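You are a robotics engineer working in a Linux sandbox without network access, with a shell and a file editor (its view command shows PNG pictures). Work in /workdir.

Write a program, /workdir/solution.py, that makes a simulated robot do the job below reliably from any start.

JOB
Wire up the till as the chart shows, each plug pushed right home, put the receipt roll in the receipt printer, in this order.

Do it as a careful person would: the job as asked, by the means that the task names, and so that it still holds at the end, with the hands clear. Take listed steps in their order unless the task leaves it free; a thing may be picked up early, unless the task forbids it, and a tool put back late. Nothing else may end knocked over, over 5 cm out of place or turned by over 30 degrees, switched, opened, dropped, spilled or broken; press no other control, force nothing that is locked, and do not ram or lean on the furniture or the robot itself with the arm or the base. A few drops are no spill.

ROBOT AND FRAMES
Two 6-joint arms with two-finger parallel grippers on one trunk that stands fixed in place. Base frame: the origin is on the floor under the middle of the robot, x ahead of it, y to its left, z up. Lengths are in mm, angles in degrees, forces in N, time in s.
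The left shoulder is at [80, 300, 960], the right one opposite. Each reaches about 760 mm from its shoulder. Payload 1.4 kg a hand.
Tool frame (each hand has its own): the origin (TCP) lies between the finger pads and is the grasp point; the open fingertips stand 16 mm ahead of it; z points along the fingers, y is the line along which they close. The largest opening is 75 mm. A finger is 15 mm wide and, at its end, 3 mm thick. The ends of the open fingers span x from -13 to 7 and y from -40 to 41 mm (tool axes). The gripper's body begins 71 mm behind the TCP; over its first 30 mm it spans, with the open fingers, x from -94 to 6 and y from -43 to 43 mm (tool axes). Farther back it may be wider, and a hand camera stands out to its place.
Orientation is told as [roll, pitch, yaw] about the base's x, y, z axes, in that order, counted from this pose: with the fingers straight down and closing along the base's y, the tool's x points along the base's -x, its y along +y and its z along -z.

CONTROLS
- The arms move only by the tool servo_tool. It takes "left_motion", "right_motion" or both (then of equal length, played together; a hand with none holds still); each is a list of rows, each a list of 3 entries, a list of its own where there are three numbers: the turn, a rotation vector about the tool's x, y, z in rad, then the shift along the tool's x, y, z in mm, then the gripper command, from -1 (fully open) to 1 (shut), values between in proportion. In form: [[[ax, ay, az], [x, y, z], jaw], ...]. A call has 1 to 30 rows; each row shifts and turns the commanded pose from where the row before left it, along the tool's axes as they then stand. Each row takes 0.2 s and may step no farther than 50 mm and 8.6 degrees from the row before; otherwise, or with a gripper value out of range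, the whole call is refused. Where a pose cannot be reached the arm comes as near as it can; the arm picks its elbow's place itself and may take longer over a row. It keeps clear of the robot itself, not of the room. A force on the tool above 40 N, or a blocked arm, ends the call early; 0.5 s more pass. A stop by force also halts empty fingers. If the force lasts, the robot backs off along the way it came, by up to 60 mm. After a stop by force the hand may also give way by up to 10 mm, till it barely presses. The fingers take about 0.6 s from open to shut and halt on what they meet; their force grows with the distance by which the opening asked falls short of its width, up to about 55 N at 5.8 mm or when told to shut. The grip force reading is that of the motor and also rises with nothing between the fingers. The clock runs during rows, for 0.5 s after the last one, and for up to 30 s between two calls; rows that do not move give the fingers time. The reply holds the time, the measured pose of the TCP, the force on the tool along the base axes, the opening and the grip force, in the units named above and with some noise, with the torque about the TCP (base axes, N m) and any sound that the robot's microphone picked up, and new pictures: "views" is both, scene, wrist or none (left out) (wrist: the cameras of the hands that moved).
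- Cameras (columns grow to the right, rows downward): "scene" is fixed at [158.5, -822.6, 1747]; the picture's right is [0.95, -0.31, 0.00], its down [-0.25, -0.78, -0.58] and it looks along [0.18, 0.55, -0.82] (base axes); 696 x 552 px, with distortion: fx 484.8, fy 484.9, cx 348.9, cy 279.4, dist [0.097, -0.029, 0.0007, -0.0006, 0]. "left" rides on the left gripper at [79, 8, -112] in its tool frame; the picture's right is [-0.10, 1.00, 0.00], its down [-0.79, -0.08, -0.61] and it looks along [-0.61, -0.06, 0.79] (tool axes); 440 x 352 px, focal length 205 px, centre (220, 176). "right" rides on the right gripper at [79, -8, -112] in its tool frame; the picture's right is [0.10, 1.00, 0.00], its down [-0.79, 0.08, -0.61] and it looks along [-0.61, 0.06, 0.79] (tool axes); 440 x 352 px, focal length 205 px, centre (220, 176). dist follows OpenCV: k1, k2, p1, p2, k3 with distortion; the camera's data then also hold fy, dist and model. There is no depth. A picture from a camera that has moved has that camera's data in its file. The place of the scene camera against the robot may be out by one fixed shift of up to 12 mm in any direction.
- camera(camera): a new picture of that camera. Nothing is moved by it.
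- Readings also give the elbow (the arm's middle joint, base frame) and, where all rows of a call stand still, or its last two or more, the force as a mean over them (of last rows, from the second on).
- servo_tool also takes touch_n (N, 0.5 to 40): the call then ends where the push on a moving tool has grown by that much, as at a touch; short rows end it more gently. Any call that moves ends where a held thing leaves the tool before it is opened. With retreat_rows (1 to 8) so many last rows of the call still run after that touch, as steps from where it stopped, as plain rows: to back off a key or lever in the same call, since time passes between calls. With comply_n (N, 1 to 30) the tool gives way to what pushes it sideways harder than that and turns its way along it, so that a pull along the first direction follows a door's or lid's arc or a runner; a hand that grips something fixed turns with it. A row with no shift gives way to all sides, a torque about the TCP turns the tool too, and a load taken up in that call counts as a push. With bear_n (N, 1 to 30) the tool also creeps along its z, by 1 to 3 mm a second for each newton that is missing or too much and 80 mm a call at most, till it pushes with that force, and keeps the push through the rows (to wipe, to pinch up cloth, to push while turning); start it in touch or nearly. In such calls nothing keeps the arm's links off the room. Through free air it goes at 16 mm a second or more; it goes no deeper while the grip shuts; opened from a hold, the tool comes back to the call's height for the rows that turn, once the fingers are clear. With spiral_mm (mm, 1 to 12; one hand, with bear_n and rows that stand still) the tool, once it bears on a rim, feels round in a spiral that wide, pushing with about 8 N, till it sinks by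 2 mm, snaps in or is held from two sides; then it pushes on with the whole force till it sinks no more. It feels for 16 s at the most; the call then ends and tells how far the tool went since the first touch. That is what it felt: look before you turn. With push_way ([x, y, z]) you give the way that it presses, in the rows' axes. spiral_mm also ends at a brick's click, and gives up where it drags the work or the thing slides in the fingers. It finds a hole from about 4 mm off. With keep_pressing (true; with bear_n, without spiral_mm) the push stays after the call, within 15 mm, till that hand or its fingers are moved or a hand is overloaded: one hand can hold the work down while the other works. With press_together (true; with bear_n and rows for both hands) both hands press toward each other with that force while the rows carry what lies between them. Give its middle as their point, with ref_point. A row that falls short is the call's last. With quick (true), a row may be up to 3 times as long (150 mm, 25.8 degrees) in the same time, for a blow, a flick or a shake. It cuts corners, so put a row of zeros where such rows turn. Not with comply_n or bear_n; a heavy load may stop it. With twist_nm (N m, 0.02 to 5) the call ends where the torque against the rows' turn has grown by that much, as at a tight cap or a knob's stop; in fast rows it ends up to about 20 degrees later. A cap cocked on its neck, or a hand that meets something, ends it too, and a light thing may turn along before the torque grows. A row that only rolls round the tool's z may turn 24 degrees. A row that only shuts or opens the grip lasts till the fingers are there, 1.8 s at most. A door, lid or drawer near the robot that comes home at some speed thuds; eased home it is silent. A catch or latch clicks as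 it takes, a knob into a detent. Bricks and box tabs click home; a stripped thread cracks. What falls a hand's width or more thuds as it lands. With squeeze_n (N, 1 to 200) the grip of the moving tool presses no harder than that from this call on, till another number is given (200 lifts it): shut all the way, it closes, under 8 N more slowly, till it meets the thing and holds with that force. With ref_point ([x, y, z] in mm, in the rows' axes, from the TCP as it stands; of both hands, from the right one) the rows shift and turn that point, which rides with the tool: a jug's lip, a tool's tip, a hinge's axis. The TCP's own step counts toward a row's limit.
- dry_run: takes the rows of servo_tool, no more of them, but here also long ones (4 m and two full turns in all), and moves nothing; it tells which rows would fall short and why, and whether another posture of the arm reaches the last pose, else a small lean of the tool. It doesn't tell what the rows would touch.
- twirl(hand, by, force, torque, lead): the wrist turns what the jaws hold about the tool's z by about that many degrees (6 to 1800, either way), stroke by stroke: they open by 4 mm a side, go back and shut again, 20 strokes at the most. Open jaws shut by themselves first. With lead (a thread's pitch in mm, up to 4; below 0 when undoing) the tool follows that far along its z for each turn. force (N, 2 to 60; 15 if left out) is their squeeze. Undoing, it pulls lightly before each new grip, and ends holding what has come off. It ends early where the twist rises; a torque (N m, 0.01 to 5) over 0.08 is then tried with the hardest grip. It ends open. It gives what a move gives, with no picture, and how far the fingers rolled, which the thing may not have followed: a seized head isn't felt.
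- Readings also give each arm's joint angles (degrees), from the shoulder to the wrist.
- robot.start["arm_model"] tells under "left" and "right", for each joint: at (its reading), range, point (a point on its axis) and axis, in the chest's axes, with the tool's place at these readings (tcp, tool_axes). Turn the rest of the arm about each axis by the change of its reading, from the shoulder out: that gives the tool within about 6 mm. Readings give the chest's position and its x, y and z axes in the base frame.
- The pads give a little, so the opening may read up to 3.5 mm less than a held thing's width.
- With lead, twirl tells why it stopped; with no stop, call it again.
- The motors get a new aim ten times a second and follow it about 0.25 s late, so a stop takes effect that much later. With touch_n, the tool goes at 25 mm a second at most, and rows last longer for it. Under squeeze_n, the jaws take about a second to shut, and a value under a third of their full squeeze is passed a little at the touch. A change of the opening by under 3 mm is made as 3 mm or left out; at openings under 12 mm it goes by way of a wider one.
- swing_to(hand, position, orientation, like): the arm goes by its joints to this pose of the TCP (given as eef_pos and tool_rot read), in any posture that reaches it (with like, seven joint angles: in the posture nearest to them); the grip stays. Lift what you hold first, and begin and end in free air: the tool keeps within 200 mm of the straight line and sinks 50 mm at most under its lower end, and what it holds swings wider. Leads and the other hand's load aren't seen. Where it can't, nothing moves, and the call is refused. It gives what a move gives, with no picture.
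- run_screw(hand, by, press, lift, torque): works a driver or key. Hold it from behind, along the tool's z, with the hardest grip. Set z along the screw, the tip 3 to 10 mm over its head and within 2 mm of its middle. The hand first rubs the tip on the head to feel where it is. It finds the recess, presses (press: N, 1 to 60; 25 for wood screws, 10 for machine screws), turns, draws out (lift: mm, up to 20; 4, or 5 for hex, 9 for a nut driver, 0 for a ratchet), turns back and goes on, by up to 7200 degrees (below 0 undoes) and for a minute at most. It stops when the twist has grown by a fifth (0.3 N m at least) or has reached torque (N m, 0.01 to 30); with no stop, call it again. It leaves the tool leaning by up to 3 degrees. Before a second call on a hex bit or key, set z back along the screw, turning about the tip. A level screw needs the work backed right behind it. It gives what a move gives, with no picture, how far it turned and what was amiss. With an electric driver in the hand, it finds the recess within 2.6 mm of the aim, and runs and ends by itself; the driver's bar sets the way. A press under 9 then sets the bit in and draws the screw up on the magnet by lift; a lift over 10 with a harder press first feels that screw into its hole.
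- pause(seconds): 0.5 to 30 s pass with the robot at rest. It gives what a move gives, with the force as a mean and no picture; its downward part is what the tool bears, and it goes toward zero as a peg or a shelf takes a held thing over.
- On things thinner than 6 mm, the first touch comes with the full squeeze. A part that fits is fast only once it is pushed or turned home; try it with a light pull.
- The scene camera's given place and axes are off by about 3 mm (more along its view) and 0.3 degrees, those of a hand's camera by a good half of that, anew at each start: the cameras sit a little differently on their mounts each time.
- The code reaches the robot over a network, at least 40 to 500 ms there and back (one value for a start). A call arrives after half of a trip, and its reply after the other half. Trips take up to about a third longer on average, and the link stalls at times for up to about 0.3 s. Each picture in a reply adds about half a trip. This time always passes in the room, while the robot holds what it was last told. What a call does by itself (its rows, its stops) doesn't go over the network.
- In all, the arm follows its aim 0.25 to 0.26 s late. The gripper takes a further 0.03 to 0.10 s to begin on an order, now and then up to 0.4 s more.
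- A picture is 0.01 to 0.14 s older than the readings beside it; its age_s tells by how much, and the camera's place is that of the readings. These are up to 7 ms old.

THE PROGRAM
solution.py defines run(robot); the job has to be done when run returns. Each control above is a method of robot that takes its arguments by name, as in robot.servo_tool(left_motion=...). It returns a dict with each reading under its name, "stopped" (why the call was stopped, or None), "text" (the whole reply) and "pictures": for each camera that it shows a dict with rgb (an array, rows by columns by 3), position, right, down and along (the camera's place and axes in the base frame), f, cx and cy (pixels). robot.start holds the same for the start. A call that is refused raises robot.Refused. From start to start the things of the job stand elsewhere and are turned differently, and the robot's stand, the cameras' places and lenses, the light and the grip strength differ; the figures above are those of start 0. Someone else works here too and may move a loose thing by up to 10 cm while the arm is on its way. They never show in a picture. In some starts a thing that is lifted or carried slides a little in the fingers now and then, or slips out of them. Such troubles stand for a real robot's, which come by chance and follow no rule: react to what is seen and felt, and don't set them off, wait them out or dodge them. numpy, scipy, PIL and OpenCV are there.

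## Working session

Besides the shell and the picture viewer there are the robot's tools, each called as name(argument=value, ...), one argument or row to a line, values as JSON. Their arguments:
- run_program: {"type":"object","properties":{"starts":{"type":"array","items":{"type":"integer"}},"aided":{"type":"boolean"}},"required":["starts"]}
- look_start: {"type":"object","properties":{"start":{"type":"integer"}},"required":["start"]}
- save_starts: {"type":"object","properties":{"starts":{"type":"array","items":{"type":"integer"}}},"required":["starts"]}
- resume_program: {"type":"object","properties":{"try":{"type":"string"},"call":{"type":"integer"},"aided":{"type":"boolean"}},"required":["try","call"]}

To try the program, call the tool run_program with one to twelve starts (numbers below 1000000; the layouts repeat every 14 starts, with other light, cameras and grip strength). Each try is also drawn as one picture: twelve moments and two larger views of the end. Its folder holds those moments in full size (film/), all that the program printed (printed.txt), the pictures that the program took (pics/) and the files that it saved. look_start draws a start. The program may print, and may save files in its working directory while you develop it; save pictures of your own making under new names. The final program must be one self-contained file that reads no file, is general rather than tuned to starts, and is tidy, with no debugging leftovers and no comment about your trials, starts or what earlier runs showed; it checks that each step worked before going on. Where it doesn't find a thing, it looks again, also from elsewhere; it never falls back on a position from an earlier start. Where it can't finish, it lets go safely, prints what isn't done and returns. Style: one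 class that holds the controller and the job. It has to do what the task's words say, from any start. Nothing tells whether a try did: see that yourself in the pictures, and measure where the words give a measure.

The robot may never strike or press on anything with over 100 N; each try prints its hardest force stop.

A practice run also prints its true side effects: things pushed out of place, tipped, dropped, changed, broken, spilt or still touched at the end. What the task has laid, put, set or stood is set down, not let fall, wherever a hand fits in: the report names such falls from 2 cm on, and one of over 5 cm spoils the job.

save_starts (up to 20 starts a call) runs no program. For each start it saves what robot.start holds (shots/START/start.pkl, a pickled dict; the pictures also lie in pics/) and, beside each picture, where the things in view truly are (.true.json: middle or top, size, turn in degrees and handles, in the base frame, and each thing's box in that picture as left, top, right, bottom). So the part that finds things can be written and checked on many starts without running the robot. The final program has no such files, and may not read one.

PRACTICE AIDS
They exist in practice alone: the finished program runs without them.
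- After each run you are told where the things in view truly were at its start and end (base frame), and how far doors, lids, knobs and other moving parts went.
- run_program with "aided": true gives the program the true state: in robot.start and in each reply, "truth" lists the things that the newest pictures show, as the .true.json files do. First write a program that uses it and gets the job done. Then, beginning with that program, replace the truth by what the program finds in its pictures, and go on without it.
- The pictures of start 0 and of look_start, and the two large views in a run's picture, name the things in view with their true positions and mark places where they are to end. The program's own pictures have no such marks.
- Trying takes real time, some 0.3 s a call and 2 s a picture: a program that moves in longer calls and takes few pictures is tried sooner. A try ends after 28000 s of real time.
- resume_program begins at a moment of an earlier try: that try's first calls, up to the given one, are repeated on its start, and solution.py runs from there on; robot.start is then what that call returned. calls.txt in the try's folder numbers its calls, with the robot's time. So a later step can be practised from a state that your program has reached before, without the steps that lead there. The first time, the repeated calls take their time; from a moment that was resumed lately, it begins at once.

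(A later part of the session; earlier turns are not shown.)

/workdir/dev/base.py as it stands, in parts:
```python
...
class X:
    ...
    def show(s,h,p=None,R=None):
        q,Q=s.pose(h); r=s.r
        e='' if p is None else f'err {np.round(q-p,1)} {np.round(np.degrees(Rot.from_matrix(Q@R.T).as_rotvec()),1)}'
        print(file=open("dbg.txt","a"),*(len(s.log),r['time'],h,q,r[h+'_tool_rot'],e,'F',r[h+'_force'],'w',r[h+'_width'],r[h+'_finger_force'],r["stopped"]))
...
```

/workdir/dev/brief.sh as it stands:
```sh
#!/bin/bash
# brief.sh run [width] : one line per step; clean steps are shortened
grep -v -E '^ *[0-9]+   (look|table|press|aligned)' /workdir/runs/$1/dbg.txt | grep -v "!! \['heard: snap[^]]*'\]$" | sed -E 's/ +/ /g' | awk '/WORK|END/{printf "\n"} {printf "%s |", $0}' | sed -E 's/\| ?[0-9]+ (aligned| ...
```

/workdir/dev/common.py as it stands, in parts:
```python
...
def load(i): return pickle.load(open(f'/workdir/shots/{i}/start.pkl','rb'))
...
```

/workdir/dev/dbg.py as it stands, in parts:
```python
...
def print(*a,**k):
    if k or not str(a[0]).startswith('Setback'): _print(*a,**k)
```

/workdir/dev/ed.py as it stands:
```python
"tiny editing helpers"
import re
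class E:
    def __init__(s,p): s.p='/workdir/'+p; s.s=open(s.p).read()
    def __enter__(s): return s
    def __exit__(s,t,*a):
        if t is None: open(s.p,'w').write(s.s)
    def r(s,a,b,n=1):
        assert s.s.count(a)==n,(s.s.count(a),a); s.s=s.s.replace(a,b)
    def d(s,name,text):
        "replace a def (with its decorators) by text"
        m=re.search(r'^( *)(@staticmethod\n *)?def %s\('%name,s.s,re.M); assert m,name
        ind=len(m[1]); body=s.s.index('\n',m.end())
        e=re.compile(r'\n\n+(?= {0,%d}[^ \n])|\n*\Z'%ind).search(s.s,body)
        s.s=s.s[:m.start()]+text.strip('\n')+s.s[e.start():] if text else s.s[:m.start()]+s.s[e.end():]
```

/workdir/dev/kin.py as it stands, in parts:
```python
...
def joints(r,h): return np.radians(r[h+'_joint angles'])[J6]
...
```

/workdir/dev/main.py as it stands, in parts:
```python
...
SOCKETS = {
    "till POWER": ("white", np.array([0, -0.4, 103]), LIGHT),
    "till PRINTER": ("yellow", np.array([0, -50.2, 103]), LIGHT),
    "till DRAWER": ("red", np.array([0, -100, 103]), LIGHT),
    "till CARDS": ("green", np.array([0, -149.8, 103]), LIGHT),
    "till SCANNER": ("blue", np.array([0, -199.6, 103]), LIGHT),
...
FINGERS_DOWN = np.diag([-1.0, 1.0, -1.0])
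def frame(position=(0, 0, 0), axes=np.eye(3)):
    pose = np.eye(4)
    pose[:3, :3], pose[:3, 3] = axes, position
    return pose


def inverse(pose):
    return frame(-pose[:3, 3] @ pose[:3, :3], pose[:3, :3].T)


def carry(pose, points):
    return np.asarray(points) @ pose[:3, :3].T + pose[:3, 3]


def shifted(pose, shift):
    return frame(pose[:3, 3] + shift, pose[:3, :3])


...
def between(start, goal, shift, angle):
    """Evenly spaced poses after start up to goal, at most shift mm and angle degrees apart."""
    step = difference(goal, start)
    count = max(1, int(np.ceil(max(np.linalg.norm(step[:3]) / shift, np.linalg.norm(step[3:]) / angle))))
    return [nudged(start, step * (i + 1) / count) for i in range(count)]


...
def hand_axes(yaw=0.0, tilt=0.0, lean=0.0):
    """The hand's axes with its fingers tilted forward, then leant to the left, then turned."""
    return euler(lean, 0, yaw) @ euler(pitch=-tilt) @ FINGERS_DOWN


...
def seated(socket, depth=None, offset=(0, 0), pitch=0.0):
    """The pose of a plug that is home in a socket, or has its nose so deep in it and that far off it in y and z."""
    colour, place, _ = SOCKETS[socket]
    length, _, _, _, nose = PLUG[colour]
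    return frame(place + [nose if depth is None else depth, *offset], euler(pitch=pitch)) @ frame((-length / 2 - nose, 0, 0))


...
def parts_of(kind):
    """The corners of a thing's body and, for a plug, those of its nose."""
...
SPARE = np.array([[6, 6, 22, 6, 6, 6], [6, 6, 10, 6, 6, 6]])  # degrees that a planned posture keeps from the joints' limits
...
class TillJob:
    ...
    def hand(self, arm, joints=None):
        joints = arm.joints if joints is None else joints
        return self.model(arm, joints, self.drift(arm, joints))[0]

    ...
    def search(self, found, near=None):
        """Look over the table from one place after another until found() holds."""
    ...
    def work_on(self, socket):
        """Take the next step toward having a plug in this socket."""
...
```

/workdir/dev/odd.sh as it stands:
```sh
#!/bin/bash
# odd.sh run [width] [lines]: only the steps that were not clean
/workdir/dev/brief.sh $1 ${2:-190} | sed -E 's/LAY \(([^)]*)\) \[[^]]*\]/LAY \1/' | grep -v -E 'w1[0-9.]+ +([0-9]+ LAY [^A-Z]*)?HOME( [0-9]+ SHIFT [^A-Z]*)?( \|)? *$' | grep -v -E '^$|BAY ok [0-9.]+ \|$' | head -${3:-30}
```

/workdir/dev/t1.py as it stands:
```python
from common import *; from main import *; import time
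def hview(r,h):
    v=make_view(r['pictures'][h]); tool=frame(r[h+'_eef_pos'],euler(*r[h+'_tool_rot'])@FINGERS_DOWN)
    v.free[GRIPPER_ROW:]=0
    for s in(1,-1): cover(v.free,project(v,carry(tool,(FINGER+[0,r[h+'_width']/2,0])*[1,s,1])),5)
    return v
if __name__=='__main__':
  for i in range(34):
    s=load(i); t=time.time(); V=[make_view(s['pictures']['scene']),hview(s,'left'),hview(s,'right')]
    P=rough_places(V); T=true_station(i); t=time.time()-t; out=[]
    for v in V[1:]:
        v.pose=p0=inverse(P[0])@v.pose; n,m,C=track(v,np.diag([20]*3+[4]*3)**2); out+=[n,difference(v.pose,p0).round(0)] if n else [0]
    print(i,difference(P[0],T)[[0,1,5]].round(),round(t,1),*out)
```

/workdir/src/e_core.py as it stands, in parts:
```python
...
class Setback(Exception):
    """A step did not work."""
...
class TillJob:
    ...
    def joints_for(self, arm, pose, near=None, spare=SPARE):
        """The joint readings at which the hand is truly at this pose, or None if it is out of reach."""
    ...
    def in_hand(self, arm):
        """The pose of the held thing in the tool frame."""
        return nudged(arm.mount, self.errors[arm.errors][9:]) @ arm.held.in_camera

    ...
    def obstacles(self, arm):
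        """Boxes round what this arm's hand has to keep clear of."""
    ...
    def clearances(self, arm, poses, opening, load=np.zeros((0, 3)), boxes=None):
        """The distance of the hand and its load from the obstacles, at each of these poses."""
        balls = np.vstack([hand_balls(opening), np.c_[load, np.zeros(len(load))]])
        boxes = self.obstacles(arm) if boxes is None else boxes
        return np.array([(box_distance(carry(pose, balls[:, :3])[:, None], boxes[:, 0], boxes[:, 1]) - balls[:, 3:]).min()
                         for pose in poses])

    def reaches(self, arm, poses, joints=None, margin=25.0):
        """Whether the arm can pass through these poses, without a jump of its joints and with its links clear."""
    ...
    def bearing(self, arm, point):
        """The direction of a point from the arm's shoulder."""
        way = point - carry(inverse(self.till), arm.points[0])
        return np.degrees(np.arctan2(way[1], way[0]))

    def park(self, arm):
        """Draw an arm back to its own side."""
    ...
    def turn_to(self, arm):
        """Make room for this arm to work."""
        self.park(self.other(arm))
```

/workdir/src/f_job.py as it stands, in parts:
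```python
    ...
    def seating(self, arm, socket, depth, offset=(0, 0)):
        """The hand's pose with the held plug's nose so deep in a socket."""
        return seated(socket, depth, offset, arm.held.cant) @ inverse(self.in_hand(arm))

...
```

```bash
cd /workdir; python - <<'E'
import sys; sys.path.insert(0,'dev')
from ed import E
with E('src/f_job.py') as e:
    e.r("(325 + 0.55 * x - slack), side * 90)","(325 + 0.55 * x - slack), side * 75)")
E
./build.sh none.py; cd dev;  export OMP_NUM_THREADS=1; (python fake.py 0 1 4  > /tmp/f0.txt &  python fake.py 5 10 13 > /tmp/f1.txt; wait); cat /tmp/f0.txt /tmp/f1.txt | sed -E 's/\[[^]]*\] //g' | cut -c1-220
```

```text
0 20 l(t35 l18 s0 ) SHIFT l >-150,-12 r(t35 k12 s-7 ) | l(t35 s-10 ) >-166,1 r(t35 k12 s-7 ) | r(t48.5 s-10 ) >-135,-411 r | r >-135,-556 r | r(t0 l18 r12 s0 ) SHIFT r(t48.5 k12 ) >-135,-666 r |
1 19 l >-135,-21 r(t35 k12 s-7 ) | l >-166,1 l | r(t48.5 k12 s-10 ) >-135,-411 r | r >-135,-556 r | r(t20 l10 s0 ) SHIFT r(k12 s-10 ) >-135,-666 r |
4 16 l(t35 s-7 ) >-135,-21 r(t35 k12 s-7 ) | l >-166,1 l | r(t35 l-18 s0 ) SHIFT r(t48.5 s-10 ) >-135,-411 r | r >-135,-556 r | r(t48.5 ) >-135,-666 r |
5 18 l >-135,-21 r(t35 k12 s-7 ) | r(k-12 ) >-166,1 l | r(t48.5 k12 s-10 ) >-135,-411 r | r >-135,-556 r | r(t48.5 k12 ) >-135,-666 r |
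10 13 l(k-12 ) >-150,-62 r(t35 k12 s-7 ) | l(k-12 ) >-166,1 l | r(t48.5 k-12 s-10 ) >-135,-411 r | r >-135,-556 r | r(t48.5 ) >-135,-666 r |
13 17 l(t35 l26 r12 s0 ) SHIFT l >-135,-71 l | l >-166,1 l | r(t48.5 k-12 s-10 ) >-135,-411 r | r >-135,-556 r | r(t48.5 ) >-135,-666 r |
```

```bash
cd /workdir; ls shots/9 shots/9/pics; python - <<'E'
import cv2,numpy as np,glob
fs=sorted(glob.glob('shots/9/pics/*.png')); print(fs)
ims=[cv2.imread(f) for f in fs]
sc=[i for i in ims if i.shape[1]>600][0]; o=[i for i in ims if i.shape[1]<600]
r=np.vstack(o); sc=cv2.resize(sc,None,fx=r.shape[0]/sc.shape[0],fy=r.shape[0]/sc.shape[0])
cv2.imwrite('pics/show.png',np.hstack([sc,r[:sc.shape[0]]]))
E
```

```text
shots/9:
pics
start.pkl

shots/9/pics:
000_left.json
000_left.png
000_left.true.json
000_right.json
000_right.png
000_right.true.json
000_scene.json
000_scene.png
000_scene.true.json
['shots/9/pics/000_left.png', 'shots/9/pics/000_right.png', 'shots/9/pics/000_scene.png']
```

View /workdir/pics/show.png

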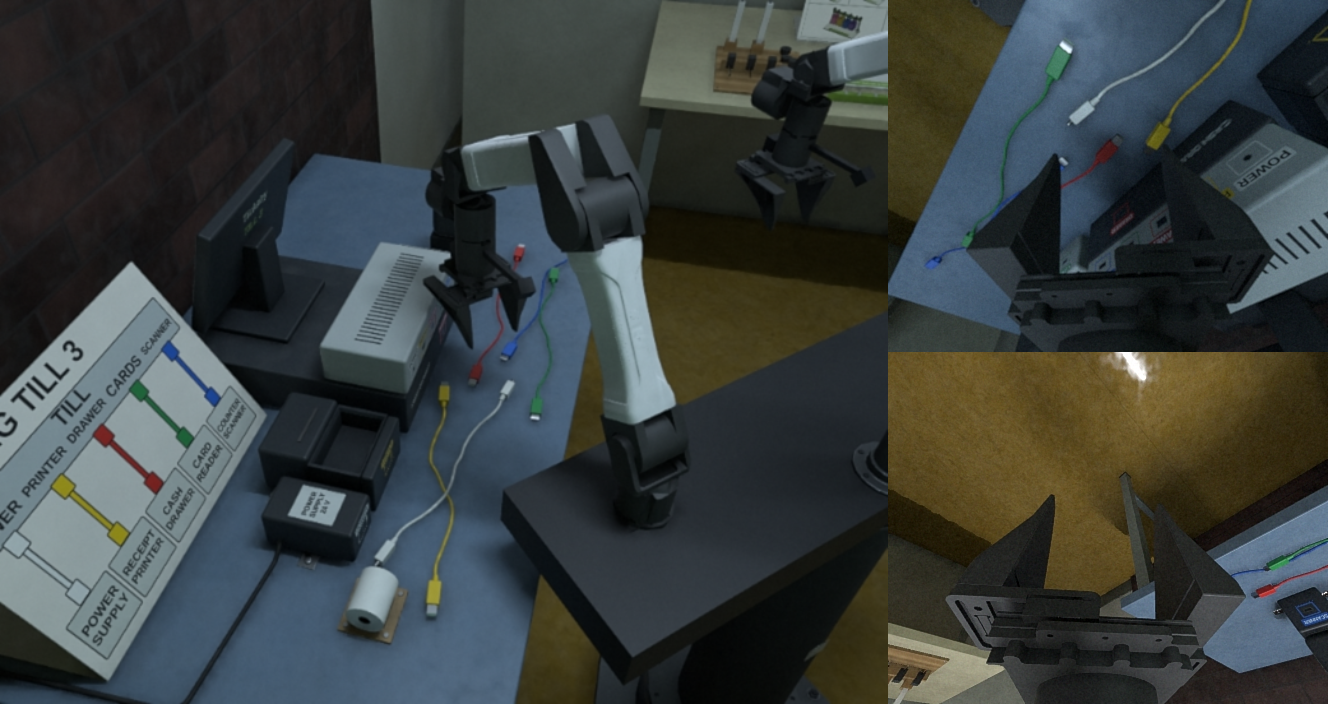

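run_program(
  starts=[168,169,173,175,176,181],
)

```text
start 168: the program ran to its end; ended at 1002 s after 355 calls; force stops 0; side effects: none; picture: runs/024_start168/film.png
truly, at the start (base frame, mm): white lead middle [470.0, 142.0, 744.0]; white plug middle [459.0, -31.0, 746.0], turned 177.0 degrees; white plug middle [472.0, 316.0, 747.0], turned 1.0 degrees; yellow lead middle [490.0, 69.0, 745.0]; yellow plug middle [512.0, -102.0, 747.0], turned -178.0 degrees; yellow plug middle [442.0, 237.0, 748.0], turned 21.0 degrees; red lead middle [463.0, -346.0, 743.0]; red plug middle [449.0, -171.0, 747.0], turned 4.0 degrees; red plug middle [476.0, -521.0, 747.0], turned -176.0 degrees; green lead middle [369.0, -476.0, 743.0]; green plug middle [369.0, -302.0, 745.0], turned 0.0 degrees; green plug middle [369.0, -649.0, 745.0], turned 180.0 degrees; blue lead middle [521.0, -382.0, 743.0]; blue plug middle [521.0, -208.0, 745.0], turned 0.0 degrees; blue plug middle [521.0, -555.0, 745.0], turned 180.0 degrees; receipt roll middle [500.0, 225.0, 769.0], turned 0.0 degrees
truly, at the end (base frame, mm): white lead middle [463.0, 18.0, 797.0]; white plug middle [529.0, -100.0, 843.0], turned -90.0 degrees; white plug middle [529.0, 135.0, 770.0], turned -90.0 degrees; yellow lead middle [429.0, -225.0, 778.0]; yellow plug middle [531.0, -150.0, 843.0], turned -90.0 degrees; yellow plug middle [405.0, -385.0, 747.0], turned -177.0 degrees; red lead middle [435.0, -227.0, 798.0]; red plug middle [531.0, -200.0, 843.0], turned -90.0 degrees; red plug middle [531.0, -260.0, 780.0], turned -90.0 degrees; green lead middle [449.0, -313.0, 786.0]; green plug middle [529.0, -250.0, 843.0], turned -90.0 degrees; green plug middle [528.0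, -405.0, 780.0], turned -90.0 degrees; blue lead middle [463.0, -398.0, 788.0]; blue plug middle [529.0, -300.0, 843.0], turned -90.0 degrees; blue plug middle [528.0, -515.0, 780.0], turned -90.0 degrees; receipt roll middle [500.0, 225.0, 769.0], turned 0.0 degrees
Not done: no plug is home in the receipt printer socket; the roll is not in the printer.

start 169: the program ran to its end; ended at 893 s after 352 calls; force stops 0; side effects: none; picture: runs/024_start169/film.png
truly, at the start (base frame, mm): white lead middle [345.0, 136.0, 743.0]; white plug middle [312.0, -35.0, 746.0], turned 169.0 degrees; white plug middle [377.0, 306.0, 746.0], turned -11.0 degrees; yellow lead middle [419.0, 135.0, 744.0]; yellow plug middle [408.0, -43.0, 747.0], turned 173.0 degrees; yellow plug middle [450.0, 305.0, 747.0], turned -7.0 degrees; red lead middle [416.0, -395.0, 743.0]; red plug middle [417.0, -226.0, 747.0], turned -11.0 degrees; red plug middle [426.0, -567.0, 747.0], turned 177.0 degrees; green lead middle [305.0, -370.0, 743.0]; green plug middle [303.0, -197.0, 745.0], turned 1.0 degrees; green plug middle [307.0, -544.0, 745.0], turned -179.0 degrees; blue lead middle [450.0, -496.0, 745.0]; blue plug middle [438.0, -330.0, 746.0], turned -8.0 degrees; blue plug middle [454.0, -661.0, 745.0], turned 167.0 degrees; receipt roll middle [450.0, 225.0, 769.0], turned 0.0 degrees
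truly, at the end (base frame, mm): white lead middle [413.0, 18.0, 796.0]; white plug middle [479.0, -100.0, 843.0], turned -90.0 degrees; white plug middle [479.0, 135.0, 770.0], turned -90.0 degrees; yellow lead middle [396.0, -54.0, 797.0]; yellow plug middle [480.0, 30.0, 780.0], turned -90.0 degrees; yellow plug middle [481.0, -150.0, 843.0], turned -90.0 degrees; red lead middle [387.0, -222.0, 791.0]; red plug middle [481.0, -200.0, 843.0], turned -90.0 degrees; red plug middle [480.0, -260.0, 780.0], turned -90.0 degrees; green lead middle [398.0, -317.0, 787.0]; green plug middle [478.0, -250.0, 843.0], turned -90.0 degrees; green plug middle [479.0, -405.0, 780.0], turned -90.0 degrees; blue lead middle [414.0, -398.0, 788.0]; blue plug middle [478.0, -300.0, 843.0], turned -90.0 degrees; blue plug middle [479.0, -515.0, 780.0], turned -90.0 degrees; receipt roll middle [551.0, 29.0, 804.0], turned 0.0 degrees
The till is wired up and the roll is in the printer.

start 173: the program ran to its end; ended at 1124 s after 408 calls; force stops 0; side effects: none; picture: runs/024_start173/film.png
truly, at the start (base frame, mm): white lead middle [315.0, 7.0, 743.0]; white plug middle [318.0, -167.0, 746.0], turned -179.0 degrees; white plug middle [311.0, 181.0, 746.0], turned 1.0 degrees; yellow lead middle [408.0, 86.0, 743.0]; yellow plug middle [438.0, -87.0, 747.0], turned -170.0 degrees; yellow plug middle [379.0, 259.0, 747.0], turned 10.0 degrees; red lead middle [429.0, -407.0, 744.0]; red plug middle [400.0, -234.0, 747.0], turned 9.0 degrees; red plug middle [454.0, -580.0, 747.0], turned -174.0 degrees; green lead middle [309.0, -409.0, 743.0]; green plug middle [296.0, -236.0, 745.0], turned 4.0 degrees; green plug middle [322.0, -582.0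, 745.0], turned -176.0 degrees; blue lead middle [433.0, -424.0, 743.0]; blue plug middle [464.0, -253.0, 745.0], turned -10.0 degrees; blue plug middle [401.0, -594.0, 745.0], turned 169.0 degrees; receipt roll middle [450.0, 225.0, 769.0], turned 0.0 degrees
truly, at the end (base frame, mm): white lead middle [413.0, 18.0, 795.0]; white plug middle [479.0, -100.0, 843.0], turned -90.0 degrees; white plug middle [479.0, 135.0, 770.0], turned -90.0 degrees; yellow lead middle [398.0, -55.0, 792.0]; yellow plug middle [481.0, 30.0, 780.0], turned -90.0 degrees; yellow plug middle [480.0, -149.0, 843.0], turned -91.0 degrees; red lead middle [388.0, -221.0, 791.0]; red plug middle [481.0, -200.0, 843.0], turned -90.0 degrees; red plug middle [481.0, -260.0, 780.0], turned -90.0 degrees; green lead middle [398.0, -316.0, 787.0]; green plug middle [478.0, -250.0, 843.0], turned -90.0 degrees; green plug middle [479.0, -405.0, 780.0], turned -90.0 degrees; blue lead middle [414.0, -398.0, 788.0]; blue plug middle [479.0, -300.0, 843.0], turned -90.0 degrees; blue plug middle [479.0, -515.0, 780.0], turned -90.0 degrees; receipt roll middle [549.0, 32.0, 804.0], turned -1.0 degrees
The till is wired up and the roll is in the printer.

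start 175: the program ran to its end; ended at 1146 s after 404 calls; force stops 0; side effects: none; picture: runs/024_start175/film.png
truly, at the start (base frame, mm): white lead middle [333.0, 107.0, 743.0]; white plug middle [322.0, -65.0, 746.0], turned -180.0 degrees; white plug middle [382.0, 268.0, 746.0], turned -26.0 degrees; yellow lead middle [372.0, 9.0, 743.0]; yellow plug middle [368.0, -165.0, 747.0], turned -180.0 degrees; yellow plug middle [397.0, 180.0, 747.0], turned -15.0 degrees; red lead middle [444.0, -424.0, 743.0]; red plug middle [428.0, -249.0, 747.0], turned 6.0 degrees; red plug middle [462.0, -598.0, 747.0], turned -174.0 degrees; green lead middle [303.0, -464.0, 743.0]; green plug middle [288.0, -291.0, 745.0], turned 5.0 degrees; green plug middle [318.0, -637.0, 745.0], turned -175.0 degrees; blue lead middle [330.0, -391.0, 743.0]; blue plug middle [301.0, -220.0, 745.0], turned 10.0 degrees; blue plug middle [358.0, -562.0, 745.0], turned -170.0 degrees; receipt roll middle [450.0, 225.0, 769.0], turned 0.0 degrees
truly, at the end (base frame, mm): white lead middle [413.0, 18.0, 798.0]; white plug middle [479.0, -100.0, 843.0], turned -90.0 degrees; white plug middle [479.0, 135.0, 770.0], turned -90.0 degrees; yellow lead middle [398.0, -56.0, 792.0]; yellow plug middle [481.0, -150.0, 843.0], turned -90.0 degrees; yellow plug middle [480.0, 30.0, 780.0], turned -89.0 degrees; red lead middle [386.0, -227.0, 792.0]; red plug middle [481.0, -200.0, 843.0], turned -90.0 degrees; red plug middle [480.0, -260.0, 780.0], turned -90.0 degrees; green lead middle [399.0, -314.0, 786.0]; green plug middle [479.0, -250.0, 843.0], turned -90.0 degrees; green plug middle [478.0, -405.0, 780.0], turned -90.0 degrees; blue lead middle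 [414.0, -398.0, 788.0]; blue plug middle [479.0, -300.0, 843.0], turned -90.0 degrees; blue plug middle [479.0, -515.0, 780.0], turned -90.0 degrees; receipt roll middle [550.0, 31.0, 804.0], turned 0.0 degrees
The till is wired up and the roll is in the printer.

start 176: the program ran to its end; ended at 1157 s after 390 calls; force stops 0; side effects: none; picture: runs/024_start176/film.png
truly, at the start (base frame, mm): white lead middle [306.0, 188.0, 743.0]; white plug middle [312.0, 15.0, 746.0], turned -178.0 degrees; white plug middle [301.0, 362.0, 746.0], turned 2.0 degrees; yellow lead middle [376.0, 136.0, 743.0]; yellow plug middle [365.0, -39.0, 747.0], turned 176.0 degrees; yellow plug middle [388.0, 311.0, 747.0], turned -4.0 degrees; red lead middle [458.0, -291.0, 743.0]; red plug middle [450.0, -116.0, 747.0], turned 3.0 degrees; red plug middle [467.0, -466.0, 747.0], turned -177.0 degrees; green lead middle [309.0, -271.0, 743.0]; green plug middle [299.0, -97.0, 745.0], turned 3.0 degrees; green plug middle [319.0, -444.0, 745.0], turned -177.0 degrees; blue lead middle [372.0, -287.0, 743.0]; blue plug middle [360.0, -114.0, 745.0], turned 4.0 degrees; blue plug middle [383.0, -460.0, 745.0], turned -176.0 degrees; receipt roll middle [450.0, 325.0, 769.0], turned 0.0 degrees
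truly, at the end (base frame, mm): white lead middle [412.0, 118.0, 797.0]; white plug middle [479.0, 0.0, 843.0], turned -90.0 degrees; white plug middle [479.0, 235.0, 770.0], turned -89.0 degrees; yellow lead middle [397.0, 43.0, 792.0]; yellow plug middle [481.0, -50.0, 843.0], turned -90.0 degrees; yellow plug middle [481.0, 130.0, 780.0], turned -90.0 degrees; red lead middle [388.0, -116.0, 794.0]; red plug middle [481.0, -100.0, 843.0], turned -90.0 degrees; red plug middle [480.0, -160.0, 780.0], turned -90.0 degrees; green lead middle [399.0, -214.0, 786.0]; green plug middle [478.0, -150.0, 843.0], turned -90.0 degrees; green plug middle [479.0, -305.0, 780.0], turned -90.0 degrees; blue lead middle [413.0, -298.0, 788.0]; blue plug middle [478.0, -200.0, 843.0], turned -90.0 degrees; blue plug middle [479.0, -415.0, 780.0], turned -90.0 degrees; receipt roll middle [553.0, 128.0, 804.0], turned -1.0 degrees
The till is wired up and the roll is in the printer.

start 181: the program ran to its end; ended at 1007 s after 364 calls; force stops 0; side effects: none; picture: runs/024_start181/film.png
truly, at the start (base frame, mm): white lead middle [317.0, 158.0, 743.0]; white plug middle [302.0, -15.0, 746.0], turned 175.0 degrees; white plug middle [332.0, 331.0, 746.0], turned -5.0 degrees; yellow lead middle [469.0, -22.0, 743.0]; yellow plug middle [468.0, -197.0, 747.0], turned 180.0 degrees; yellow plug middle [470.0, 154.0, 747.0], turned 0.0 degrees; red lead middle [463.0, -409.0, 743.0]; red plug middle [432.0, -237.0, 747.0], turned 10.0 degrees; red plug middle [494.0, -582.0, 747.0], turned -170.0 degrees; green lead middle [329.0, -297.0, 743.0]; green plug middle [313.0, -124.0, 745.0], turned 5.0 degrees; green plug middle [344.0, -469.0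, 745.0], turned -175.0 degrees; blue lead middle [368.0, -380.0, 743.0]; blue plug middle [368.0, -207.0, 745.0], turned 0.0 degrees; blue plug middle [368.0, -553.0, 745.0], turned 180.0 degrees; receipt roll middle [450.0, 275.0, 769.0], turned 0.0 degrees
truly, at the end (base frame, mm): white lead middle [412.0, 68.0, 796.0]; white plug middle [479.0, -50.0, 843.0], turned -91.0 degrees; white plug middle [479.0, 185.0, 770.0], turned -89.0 degrees; yellow lead middle [398.0, -5.0, 793.0]; yellow plug middle [481.0, -100.0, 843.0], turned -90.0 degrees; yellow plug middle [481.0, 80.0, 780.0], turned -90.0 degrees; red lead middle [389.0, -174.0, 792.0]; red plug middle [481.0, -210.0, 780.0], turned -90.0 degrees; red plug middle [481.0, -150.0, 843.0], turned -90.0 degrees; green lead middle [398.0, -266.0, 787.0]; green plug middle [478.0, -200.0, 843.0], turned -90.0 degrees; green plug middle [479.0, -355.0, 780.0], turned -90.0 degrees; blue lead middle [414.0, -348.0, 788.0]; blue plug middle [479.0, -250.0, 843.0], turned -90.0 degrees; blue plug middle [478.0, -465.0, 780.0], turned -90.0 degrees; receipt roll middle [551.0, 81.0, 804.0], turned 0.0 degrees
The till is wired up and the roll is in the printer.
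```

```bash
cd /workdir; dev/brief.sh 024_start168 260 | head -40; for s in 169 173 175 176 181; do echo == $s; dev/odd.sh 024_start$s 200 12; done
```

```text
 23 SHIFT (-70 -0 7/-90) 0 |
 23 printer : l yellow (-33 -0 6/-90) (t35 l18 k0 r22 s0 u0) 23 SB a pose is out of reach |
 23 printer : l yellow (-33 -0 6/-90) (t43 l9 k12 r12 s-3 u0) 23 SB a pose is out of reach |
 23 printer : l yellow (-33 -0 6/-90) (t43 l9 k12 r22 s-3 u0) 23 SB a pose is out of reach |
 23 printer : l yellow (-33 -0 6/-90) (t43 l9 k12 r22 s-10 u0) 23 SB a pose is out of reach |
 23 printer : l yellow (-33 -0 6/-90) (t43 l9 k12 r22 s-3 u0) 23 SB a pose is out of reach |
 23 printer : l yellow (-33 -0 6/-90) (t43 l9 k12 r12 s-3 u0) 23 SB a pose is out of reach |
 23 printer : l yellow (-33 -0 6/-90) (t43 l9 k12 r12 s-3 u0) 23 SB a pose is out of reach |
 23 printer : l yellow (-33 -0 6/-90) (t43 l9 k12 r12 s-3 u0) 23 SB a pose is out of reach |
 23 printer : l yellow (-33 -0 6/-90) (t48.5 l9 k12 r22 s-3 u0) 23 SB a pose is out of reach |
 23 printer : l yellow (-33 -0 6/-90) (t43 l9 k12 r22 s-3 u0) 23 SB a pose is out of reach |
 23 printer : l yellow (-33 -0 6/-90) (t48.5 l9 k12 r22 s-3 u0) 23 SB a pose is out of reach |
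 23 printer : l yellow (-33 -0 6/-90) (t43 l9 k12 r12 s-3 u0) 23 SB a pose is out of reach |
 23 printer : l yellow (-33 -0 6/-90) (t43 l9 k12 r22 s-3 u0) 23 SB a pose is out of reach |
 23 printer : l yellow (-33 -0 6/-90) (t43 l9 k12 r12 s-3 u0) 23 SB a pose is out of reach 23 SHIFT (-70 -0 7/-60) 0 |
 23 PRINTER : r yellow (-33 -0 6/-90) (t0 l-18 k180 r22 s0 u0) w16.5 |
 38 PRINTER : r yellow (-73 -5 6/-65)  w15.0 47 LAY (-135 -301 7/-75) [400, 0, -20, 20] HOME |
 68 power supply : l white (-70 418 7/93) (t35 l0 k0 r22 s-10 u0) w12.0 76 LAY (-150 -8 6/-75) [396, 0, -40, 0] 96 !! ["left : row 1 (row 1: the arm can't take that pose from this posture; short by 0.0 mm and 3.0 degrees)"] HOME |
 103 POWER : r white (-142 4 6/-62) (t43 l0 k12 r22 s-3 u0) w12.0 HOME |
 131 drawer : r red (-69 -419 7/-84) (t48.5 l0 k0 r22 s-10 u0) w15.0 141 LAY (-135 -411 7/-75) [400, 0, -20, 20] HOME 161 SHIFT (-127 -421 7/-90) 0 |
 161 DRAWER : r red (-177 -421 7/-90) (t20 l0 k0 r22 s0 u7.7) w14.8 |
 176 DRAWER : r red (-126 -421 7/-86) (t43 l0 k12 r12 s-3 u0) w15.0 HOME |
 199 card reader : r green (-175 -546 6/-95)  w15.8 207 LAY (-135 -556 6/-75) [421, 0, -40, 20] M HOME |
 244 CARDS : r green (-144 -554 6/-71)  w15.8 HOME 267 SHIFT (-70 -456 6/-88) 0 |
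 267 scanner : r blue (-25 -456 6/-88) (t0 l18 k0 r12 s0 u0) w17.5 |
 283 scanner : r blue (-71 -463 6/-92) (t48.5 l0 k12 r22 s-3 u0) w16.0 291 LAY (-135 -666 6/-75) [396, 0, -40, 0] HOME |
 311 SCANNER : r blue (-137 -675 7/-75)  w15.8 HOME |
 355 END 1001.80 real 595 cpu 80 {'printer': 15} |

== 169
 126 drawer : r red (-68 -466 7/-93) (t48.5 l0 k12 r22 s-10 u0) w14.9 134 LAY -135 -411 7/-75 150 !! ["right : row 1 (row 1: the arm can't take that pose from this posture; short b
 156 DRAWER : r red (-163 -407 7/-71)  w14.9 176 !! ["right : row 1 (row 1: the arm can't take that pose from this posture; short by 0.0 mm and 3.0 degrees)"] HOME |
 213 CARDS : r green (-149 -556 6/-74)  w15.7 233 !! ["right : row 1 (row 1: the arm can't take that pose from this posture; short by 0.0 mm and 3.0 degrees)"] HOME 239 SHIFT (-70 -567 6/-94) 0 |
 239 scanner : r blue (-41 -567 6/-94) (t20 l0 k0 r22 s0 u0) w15.8 |
 283 SCANNER : r blue (-143 -669 6/-74)  w15.8 306 !! ["right : row 1 (row 1: the arm can't take that pose from this posture; short by 0.0 mm and 3.0 degrees)"] HOME |
 352 END 893.20 real 518 cpu 55 {} |
== 173
 50 PRINTER : r yellow (-143 -44 7/-174) (t20 l0 k180 r22 s0 u0) w15.0 |
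 64 PRINTER : l yellow (-148 -113 7/-112) (t48.5 l0 k0 r22 s-3 u0) w15.0 M HOME |
 107 power supply : r white (-183 281 7/89) (t43 l0 k-12 r22 s-3 u0) w12.1 118 LAY -166 1 6/-75 M 145 SB sits askew in the fingers |
 408 END 1124.10 real 665 cpu 71 {'power supply': 1} |
== 175
 23 printer : r yellow (-97 282 6/75)  w15.0 33 LAY -135 -121 7/-75 M M M HOME |
 170 drawer : r red (-33 -497 6/-83) (t20 l10 k0 r22 s0 u0) w15.4 |
 219 DRAWER : r red (-157 -420 7/-84) (t20 l0 k0 r22 s0 u7.7) w14.7 |
 404 END 1145.50 real 643 cpu 58 {} |
== 176
 50 PRINTER : r yellow (-145 -67 6/-46)  59 SB lies on another face than it seemed to 61 SHIFT (-91 -160 7/-104) 145.00 |
 61 PRINTER : r yellow (-141 -70 8/-44)R90 (t0 l0 k180 r22 s0 u0) w13.0 76 SHIFT (-89 -144 7/-70) 0 |
 76 PRINTER : l yellow (-64 -144 7/-70) (t35 l0 k0 r22 s0 u7.7) w14.8 |
 177 drawer : r red (-28 -465 7/-88) (t20 l18 k0 r22 s0 u0) w16.4 |
 390 END 1156.40 real 624 cpu 60 {'PRINTER': 2} |
== 181
 21 SHIFT (-70 204 7/89) 0 |
 21 printer : l yellow (-23 204 6/89) (t20 l18 k180 r12 s0 u0) w16.8 |
 70 PRINTER : r yellow (-161 -122 7/-83) (t20 l0 k180 r22 s0 u7.7) w14.7 |
 364 END 1006.40 real 576 cpu 62 {} |
```

```bash
cd /workdir/dev; cat > st.py <<'E'
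from t3 import *
import pickle,traceback
def state(run,n):
    j=TillJob.__new__(TillJob); vars(j).update(pickle.load(open('/workdir/runs/%s/state_%d.pkl'%(run,n),'rb'))); return j
def hand6(T):
    T=T@frame(axes=FINGERS_DOWN); return np.r_[T[:3,3],Rotation.from_matrix(T[:3,:3]).as_euler('xyz',degrees=True)].round(1)
E
grep -E "^ +(1[5-9]|2[0-3]) " ../runs/024_start168/dbg.txt | head -12 | cut -c1-200; OMP_NUM_THREADS=1 python - <<'E'
from st import *
j=state('024_start168',23)
for a in j.arms: print(a.name,a.joints.round(),a.parked,hand6(j.hand(a)))
def drive(arm,aims,**k): print('drive',arm.name,len(aims)); arm.joints=aims[-1]; return True
j.drive=drive
jf=j.joints_for
def jf2(arm,pose,near=None,spare=SPARE):
    r=jf(arm,pose,near,spare)
    if np.isscalar(spare) and spare==1: print(arm.name,hand6(pose),None if r is None else r.round())
    return r
j.joints_for=jf2
try: j.work_on('receipt printer')
except Exception: print(traceback.format_exc()[-700:])
E
```

```text
  16   look l marks 1 [-144.5 282.5 162.9 -0.1 0.3 0.1] corr [1.9 0.8 1.1]
  16   table w(-86 66 6 / -93)1.0 w(-73 416 7 / 93)1.0 y(-102 335 7 / 112)1.0 y(-33 -4 6 / -86)1.0 roll (-45 325 29 / -0)
  19   look r marks 6 [-144.1 -17.0 164.5 0.9 0.3 0.2] corr [3.0 -1.0 -1.7]
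  19   table r(-95 -73 6 / 93)1.0 b(-23 -108 5 / 89)1.0 g(-175 -205 5 / 91)P-91.0 w(-86 69 7 / -93)0.9 w(-73 416 7 / 93)0.9 y(-102 335 7 / 112)0.9 y(-33 -4 6 / -86)0.9 roll (-45 323 30 / -0)
  21   look r marks 6 [-143.2 -279.6 165.3 0.2 0.1 -0.3] corr [1.0 2.5 0.5]
  21   table r(-68 -420 7 / -85)1.0 r(-95 -71 6 / 94)1.0 g(-176 -201 6 / 90)1.0 b(-24 -456 6 / -91)1.0 b(-24 -108 6 / 90)1.0 y(-33 -0 6 / -90)0.9 w(-86 69 7 / -93)0.9 w(-73 416 7 / 93)0.8 y(-102 335 7
  23   look r marks 3 [-150.3 -502.2 166.0 -0.0 0.3 -0.4] corr [-0.8 0.3 -0.4]
  23   table r(-68 -417 7 / -83)1.0 g(-176 -550 6 / -90)1.0 r(-95 -71 6 / 94)0.9 g(-176 -201 6 / 90)0.9 b(-24 -456 6 / -91)0.9 b(-24 -108 6 / 90)0.9 y(-33 -0 6 / -90)0.8 w(-86 69 7 / -93)0.8 w(-73 416
  23 SHIFT (-70 -0 7 / -90) 0
  23 WORK receipt printer : l yellow (-33 -0 6 / -90) (t35 l18 k0 r22 s0 u0)
  23 SETBACK receipt printer : a pose is out of reach [3.8, 2.8]
  23 WORK receipt printer : l yellow (-33 -0 6 / -90) (t43 l9 k12 r12 s-3 u0)
left [  7.  -1. 115.  69.  90.  11.] True [-278.1  368.4  200.8    0.2    0.1    1.8]
right [-40.  53.  44.  82.  88. -40.] False [-150.3 -502.2  166.    -0.     0.3   -0.4]
right [-154.1 -502.2  176.    -0.     0.3   -0.4] [-40.  53.  43.  83.  88. -40.]
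right [-157.8 -502.2  186.    -0.     0.3   -0.4] [-41.  52.  42.  85.  88. -41.]
right [-161.6 -502.2  196.    -0.     0.3   -0.4] None
1646, in advance
    self.pick(arm, plug, grip)
    ~~~~~~~~~^^^^^^^^^^^^^^^^^
  File "/workdir/dev/main.py", line 1376, in pick
    self.turn_to(arm)
    ~~~~~~~~~~~~^^^^^
  File "/workdir/dev/main.py", line 1114, in turn_to
    self.park(self.other(arm))
    ~~~~~~~~~^^^^^^^^^^^^^^^^^
  File "/workdir/dev/main.py", line 1109, in park
    self.travel(arm, pose, 170)
    ~~~~~~~~~~~^^^^^^^^^^^^^^^^
  File "/workdir/dev/main.py", line 1093, in travel
    self.follow(arm, [shifted(start, [-15, 0, 40])], 12)
    ~~~~~~~~~~~^^^^^^^^^^^^^^^^^^^^^^^^^^^^^^^^^^^^^^^^^
  File "/workdir/dev/main.py", line 967, in follow
    raise Setback("a pose is out of reach")
main.Setback: a pose is out of reach
```

```bash
cd /workdir; cat > dev/bias.py <<'E'
import re,glob,sys,numpy as np,collections
D=collections.defaultdict(list); M=collections.Counter(); 
for f in sorted(sum((glob.glob('runs/%s*/dbg.txt'%p) for p in sys.argv[1:]),[])):
    arm=None; pr=[]; al=None; marks=None
    for l in open(f):
        m=re.search(r'look ([lr]) marks (\d+).*held',l)
        if m: arm=m[1]; marks=int(m[2])
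        m=re.search(r'aligned \[(.*)\]',l)
        if m: al=np.array(m[1].split(),float); pr=[]
        m=re.search(r'press (\d+) \[(.*)\]',l)
        if m: pr.append(np.array(m[2].split(),float))
        m=re.search(r'(HOME|MISSED) (.*)',l)
        if m:
            if m[1]=='HOME' and len(pr)>1: D[m[2],arm].append(np.r_[al,np.mean(pr[1:],0)[1:],marks])
            elif m[1]=='MISSED': M[m[2],arm]+=1
np.set_printoptions(precision=1,suppress=True)
for k in sorted(D): a=np.array(D[k]); print('%-18s'%' '.join(k),'n',len(a),'miss',M[k],'aligned',a[:,:3].mean(0),'in',a[:,3:5].mean(0),'sd',a[:,3:5].std(0),'marks %.1f'%a[:,5].mean())
E
python dev/bias.py 023 024; sed -n '/^  33 LAY/,/HOME/p' runs/024_start175/dbg.txt | cut -c1-150 | head -50
```

```text
card reader r      n 19 miss 4 aligned [2.  0.1 0.4] in [0.5 0.4] sd [0.3 0.3] marks 4.2
cash drawer r      n 18 miss 0 aligned [ 3.3 -0.2  0.8] in [-0.3  0.7] sd [0.4 0.2] marks 3.1
power supply l     n 17 miss 0 aligned [2.1 0.1 0.5] in [0.1 0.7] sd [0.5 0.5] marks 0.8
power supply r     n 1 miss 1 aligned [ 5.3 -1.1 -0.1] in [-1.3  0.5] sd [0. 0.] marks 1.0
receipt printer l  n 16 miss 0 aligned [3.7 0.4 0.7] in [0.3 0.3] sd [0.3 0.4] marks 1.2
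receipt printer r  n 4 miss 9 aligned [ 2.6 -1.2 -0.3] in [-0.9  0.5] sd [0.4 0.4] marks 2.5
scanner r          n 18 miss 0 aligned [1.  0.2 0.7] in [0.2 0.7] sd [0.4 0.3] marks 2.0
till CARDS r       n 18 miss 0 aligned [ 3.  -0.6  0.4] in [-0.4  0.3] sd [0.4 0.3] marks 7.0
till DRAWER r      n 18 miss 2 aligned [ 3.8 -0.5  0.7] in [-0.4  0.5] sd [0.3 0.2] marks 6.5
till POWER l       n 12 miss 1 aligned [1.9 1.1 0.6] in [0.9 0.4] sd [0.3 0.5] marks 5.8
till POWER r       n 6 miss 0 aligned [ 2.9 -0.2  0.7] in [-0.1  0.5] sd [0.2 0.4] marks 5.0
till PRINTER l     n 7 miss 1 aligned [4.5 1.  0.3] in [0.8 0.3] sd [0.3 0.4] marks 6.0
till PRINTER r     n 10 miss 0 aligned [ 4.3 -0.4  0.5] in [-0.5  0.4] sd [0.3 0.3] marks 6.0
till SCANNER r     n 18 miss 2 aligned [ 2.2 -0.2  0.4] in [-0.2  0.4] sd [0.5 0.3] marks 7.0
  33 LAY (-135 -121 7 / -75) [400, 0, -20, 45]
  39   look r marks 4 [-75.9 127.0 51.4 -0.7 -42.4 0.8] corr [-0.4 -2.3 -1.5] held 0.98 [6.4 1.1 -8.4 -0.2 -4.8 0.0]
  41   look r marks 3 [-48.6 131.9 49.1 0.2 -42.7 0.3] corr [-1.6 1.7 -0.1] held 0.96 [6.3 1.0 -8.3 -0.1 -4.6 0.0]
  43   look r marks 2 [-37.9 130.0 50.2 0.4 -42.4 -0.2] corr [-0.1 0.2 -0.0] held 0.96 [6.3 1.0 -8.4 -0.1 -4.4 -0.0]
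  45   aligned [1.7 1.3 0.5]
  46   press 8 [1.5 1.5 0.2]
  47   press 15 [1.8 1.3 0.0]
  48   press 21 [2.0 1.3 -0.5]
  48 MISSED receipt printer
  49   press -2 [-9.3 0.3 -9.0]
  52   look r marks 4 [-74.9 127.6 47.0 -0.8 -42.3 0.7] corr [0.1 -1.4 -1.4] held 0.96 [4.9 1.0 -8.0 -0.1 -4.2 -0.0]
  55   look r marks 3 [-46.4 131.0 47.8 0.3 -43.0 0.2] corr [-0.8 1.5 0.8] held 0.96 [5.1 0.9 -8.0 -0.0 -3.9 -0.1]
  58   look r marks 2 [-34.9 128.8 49.5 0.1 -43.2 -0.1] corr [-0.1 0.3 -0.1] held 0.98 [5.1 0.9 -8.0 -0.0 -3.4 -0.0]
  59   aligned [0.6 0.7 -0.7]
  60   press 8 [0.2 0.9 -0.9]
  61   press 15 [0.3 1.0 -1.0]
  62   press 21 [0.3 1.0 -1.1]
  62 MISSED receipt printer
  63   press -2 [-13.7 1.9 -10.5]
  66   look r marks 4 [-73.3 129.2 48.3 -0.6 -42.5 0.5] corr [0.7 -1.3 -0.8] held 0.98 [4.9 0.9 -8.0 -0.0 -3.4 0.0]
  69   look r marks 2 [-44.7 131.7 50.0 0.6 -43.6 -0.5] corr [-1.0 1.4 0.8] held 0.98 [4.8 0.9 -7.9 -0.0 -3.4 0.1]
  71   look r marks 2 [-36.0 130.4 50.8 -0.0 -43.7 -0.1] corr [-0.1 0.0 -0.1] held 0.98 [4.8 0.9 -7.9 0.0 -3.5 0.1]
  73   aligned [0.1 2.3 0.4]
  74   press 8 [-0.1 2.3 0.1]
  75   press 15 [0.0 2.5 0.1]
  76   press 21 [0.0 2.4 -0.2]
  76 MISSED receipt printer
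  77   press -2 [-16.0 0.4 -12.6]
  79   look r marks 4 [-74.7 128.4 48.5 -0.6 -42.2 0.8] corr [0.4 -1.0 -0.9] held 0.96 [4.8 0.9 -7.8 0.0 -3.5 0.1]
  82   look r marks 3 [-44.4 131.0 47.5 0.3 -43.7 -0.3] corr [-0.5 1.2 0.6] held 0.98 [4.7 0.9 -7.8 0.0 -3.6 0.1]
  85   look r marks 3 [-36.1 128.0 46.6 -0.1 -43.5 -0.1] corr [0.1 0.1 0.0] held 0.98 [4.7 0.9 -7.8 0.0 -3.6 0.1]
  86   aligned [3.4 -1.0 0.6]
  87   press 8 [7.2 -0.9 0.7]
  88   press 15 [8.9 -0.7 0.5]
  89 !! ['heard: snap']
  89   press 21 [13.0 -0.8 0.7]
  92   look r marks 3 [-35.9 126.1 96.2 -1.3 -42.6 0.8] corr [0.8 -1.5 -1.0]
  92   out receipt printer -0.45 1.00
  92 HOME receipt printer
```

```bash
cd /workdir; cat > dev/miss.py <<'E'
import re,glob,sys,numpy as np,collections
D=collections.defaultdict(list)
for f in sorted(sum((glob.glob('runs/%s*/dbg.txt'%p) for p in sys.argv[1:]),[])):
    arm=None; al=None; deep=0
    for l in open(f):
        m=re.search(r'look ([lr]) marks (\d+).*held',l)
        if m: arm=m[1]
        m=re.search(r'aligned \[(.*)\]',l)
        if m: al=np.array(m[1].split(),float)
        m=re.search(r'(HOME|MISSED) (.*)',l)
        if m: D[m[2],arm].append((m[1][0],al[1],al[2],f[14:17]))
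for k in sorted(D):
    a=D[k]; h=np.array([x[1:3] for x in a if x[0]=='H']); ms=[x for x in a if x[0]=='M']
    if ms and len(h): print(' '.join(k),'home y %.1f..%.1f z %.1f..%.1f'%(h[:,0].min(),h[:,0].max(),h[:,1].min(),h[:,1].max()),' miss',' '.join('%s(%.1f,%.1f)'%(x[3],x[1],x[2]) for x in ms))
E
python dev/miss.py 021 023 024 | cut -c1-330
```

```text
card reader r home y -0.6..1.6 z -0.6..1.0  miss 161(-0.7,0.6) 164(1.2,-1.3) 164(-1.4,0.2) 168(0.9,-3.3)
cash drawer r home y -0.9..0.6 z -0.8..1.5  miss 143(-0.8,0.6)
power supply r home y -1.1..-1.1 z -0.1..-0.1  miss 145(-0.7,1.4) 145(0.5,-0.2) 145(0.7,1.0) 145(0.1,-0.4) 145(-1.4,2.4) 145(2.5,-0.6) 173(-0.8,1.2)
receipt printer l home y -0.5..1.2 z -0.1..1.6  miss 145(-0.9,1.2)
receipt printer r home y -1.4..-1.0 z -1.5..0.6  miss 154(1.5,0.2) 154(1.2,-0.2) 154(1.7,0.2) 160(0.5,-0.0) 160(0.5,0.3) 160(1.2,0.0) 175(1.3,0.5) 175(0.7,-0.7) 175(2.3,0.4)
scanner r home y -0.9..0.9 z -0.9..1.3  miss 152(1.0,-0.4) 152(0.4,-0.0) 152(1.8,3.4)
till CARDS r home y -1.1..0.7 z 0.0..1.6  miss 144(-1.1,-1.3) 144(-0.8,2.6) 144(0.4,1.0) 144(-1.6,-1.6) 144(-1.2,2.2) 144(0.8,-8.5)
till DRAWER r home y -0.9..0.3 z -0.0..1.6  miss 165(0.1,1.6) 165(-0.8,-0.1)
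till POWER l home y -1.2..1.8 z -0.4..1.8  miss 144(0.4,0.8) 158(-2.2,0.6)
till PRINTER l home y 0.4..1.4 z -0.4..1.4  miss 144(-0.3,-0.8) 144(-1.1,0.8) 153(-0.8,-2.4) 173(-1.2,0.3)
till SCANNER r home y -1.2..0.6 z -0.9..1.6  miss 141(0.0,-0.7) 142(-0.6,-0.1) 142(1.4,-0.3) 142(0.7,0.5) 153(1.1,0.8) 153(0.9,-0.3) 159(1.1,-1.0) 162(-0.2,0.4)
```

```bash
cd /workdir; python - <<'E'
import sys; sys.path.insert(0,'dev')
from ed import E
with E('src/f_job.py') as e:
    e.d('seating','''    def seating(self, arm, socket, depth, offset=(0, 0)):
        """The hand's pose with the held plug's nose so deep in a socket."""
        play = -SIDE_PLAY * np.sin(np.radians(self.bearing(arm, SOCKETS[socket][1])))
        return seated(socket, depth, np.add(offset, (play, 0)), arm.held.cant) @ inverse(self.in_hand(arm))
''')
with E('src/e_core.py') as e:
    e.r('''NOSE = np.array''','''SIDE_PLAY = 1.5  # mm by which the hand swings on unread when an arm that reaches sideways pushes ahead
NOSE = np.array''')
    e.d('travel','''    def crossings(self, arm, start, goal):
        """Ways from one pose to another: straight, by way of an easy posture, and as the joints would go."""
        middle = (start[:3, 3] + goal[:3, 3]) / 2
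        ways = [[start, goal], [start, frame(middle, hand_axes(self.bearing(arm, middle), 25)), goal]]
        ends = [self.joints_for(arm, start, arm.joints), self.joints_for(arm, goal)]
        if ends[0] is not None and ends[1] is not None:
            ways.append([start, *(self.hand(arm, joints) for joints in np.linspace(*ends, 7)[1:-1]), goal])
        return ways

    def travel(self, arm, goal, height=150.0, pull=(0, 0, 0)):
        """Take the hand to a pose by a short free way that crosses at about this height or more.

        pull shifts the top of the first rise, so that a lead in the hand stays slack."""
        start, opening = self.hand(arm), max(arm.width, arm.opening)
        load = carry(self.in_hand(arm), np.vstack(parts_of(arm.held.kind))) if arm.held else np.zeros((0, 3))
        ends = self.clearances(arm, [start, goal], opening, load)
        ways = []
        for rise, back, share in product((0, 45, 90, -25), (1000, -70, -130), (1, 0)[:1 + np.any(pull)]):
            up, over = (shifted(pose, [min(0, back - pose[0, 3]), 0, max(0, height + rise - pose[2, 3])])
                        for pose in (shifted(start, np.multiply(pull, share)), goal))
            for crossing in self.crossings(arm, up, over):
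                stops = [start, *crossing, goal]
                way = [pose for a, b in zip(stops, stops[1:]) for pose in between(a, b, 30, 6)]
                ways.append((len(way) + 10 * (1 - share) + 25 * (rise < 0) + 8 * (len(crossing) > 3), way))
        boxes, rated = self.obstacles(arm), []
        for length, way in sorted(ways, key=lambda item: item[0]):
            if rated and length > min(rated)[0]:
                break
            apart = np.linalg.norm([[pose[:3, 3] - end[:3, 3] for end in (start, goal)] for pose in way], axis=2)
            wanted = np.minimum((ends - 2 + 0.1 * apart).min(1), 18)
            lack = (wanted - self.clearances(arm, way, opening, load, boxes)).max()
            if lack < 10 and self.reaches(arm, way, arm.joints, 0):
                rated.append((length + 4 * max(lack, 0), len(rated), way))
        if not rated:
            if start[2, 3] < 230 and not arm.held:
                self.follow(arm, [shifted(start, [-15, 0, 40])], 12)
            raise Setback("there is no free way")
        arm.parked = False
        self.follow(arm, min(rated)[2])
''')
    e.d('turn_to','''    def turn_to(self, arm):
        """Make room for this arm to work; if the other cannot go back, keep clear of it where it is."""
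        other = self.other(arm)
        try:
            self.park(other)
        except Setback:
            other.rest = other.joints
''')
E
./build.sh none.py; cd dev; OMP_NUM_THREADS=1 python - <<'E'
from st import *
j=state('024_start168',23)
def follow(arm,poses,pace=30): print('follow',arm.name,len(poses)); [print(hand6(p)) for p in poses[::2]]
j.follow=follow; t=time.time()
j.park(j.arms[1]); print(time.time()-t)
E
```

```text
follow right 6
[-150.3 -502.2  166.    -0.     0.3   -0.4]
[-199.7 -486.3  183.2   -0.     0.1    0.7]
[-249.1 -470.4  200.4    0.    -0.     1.9]
0.2576436996459961
```

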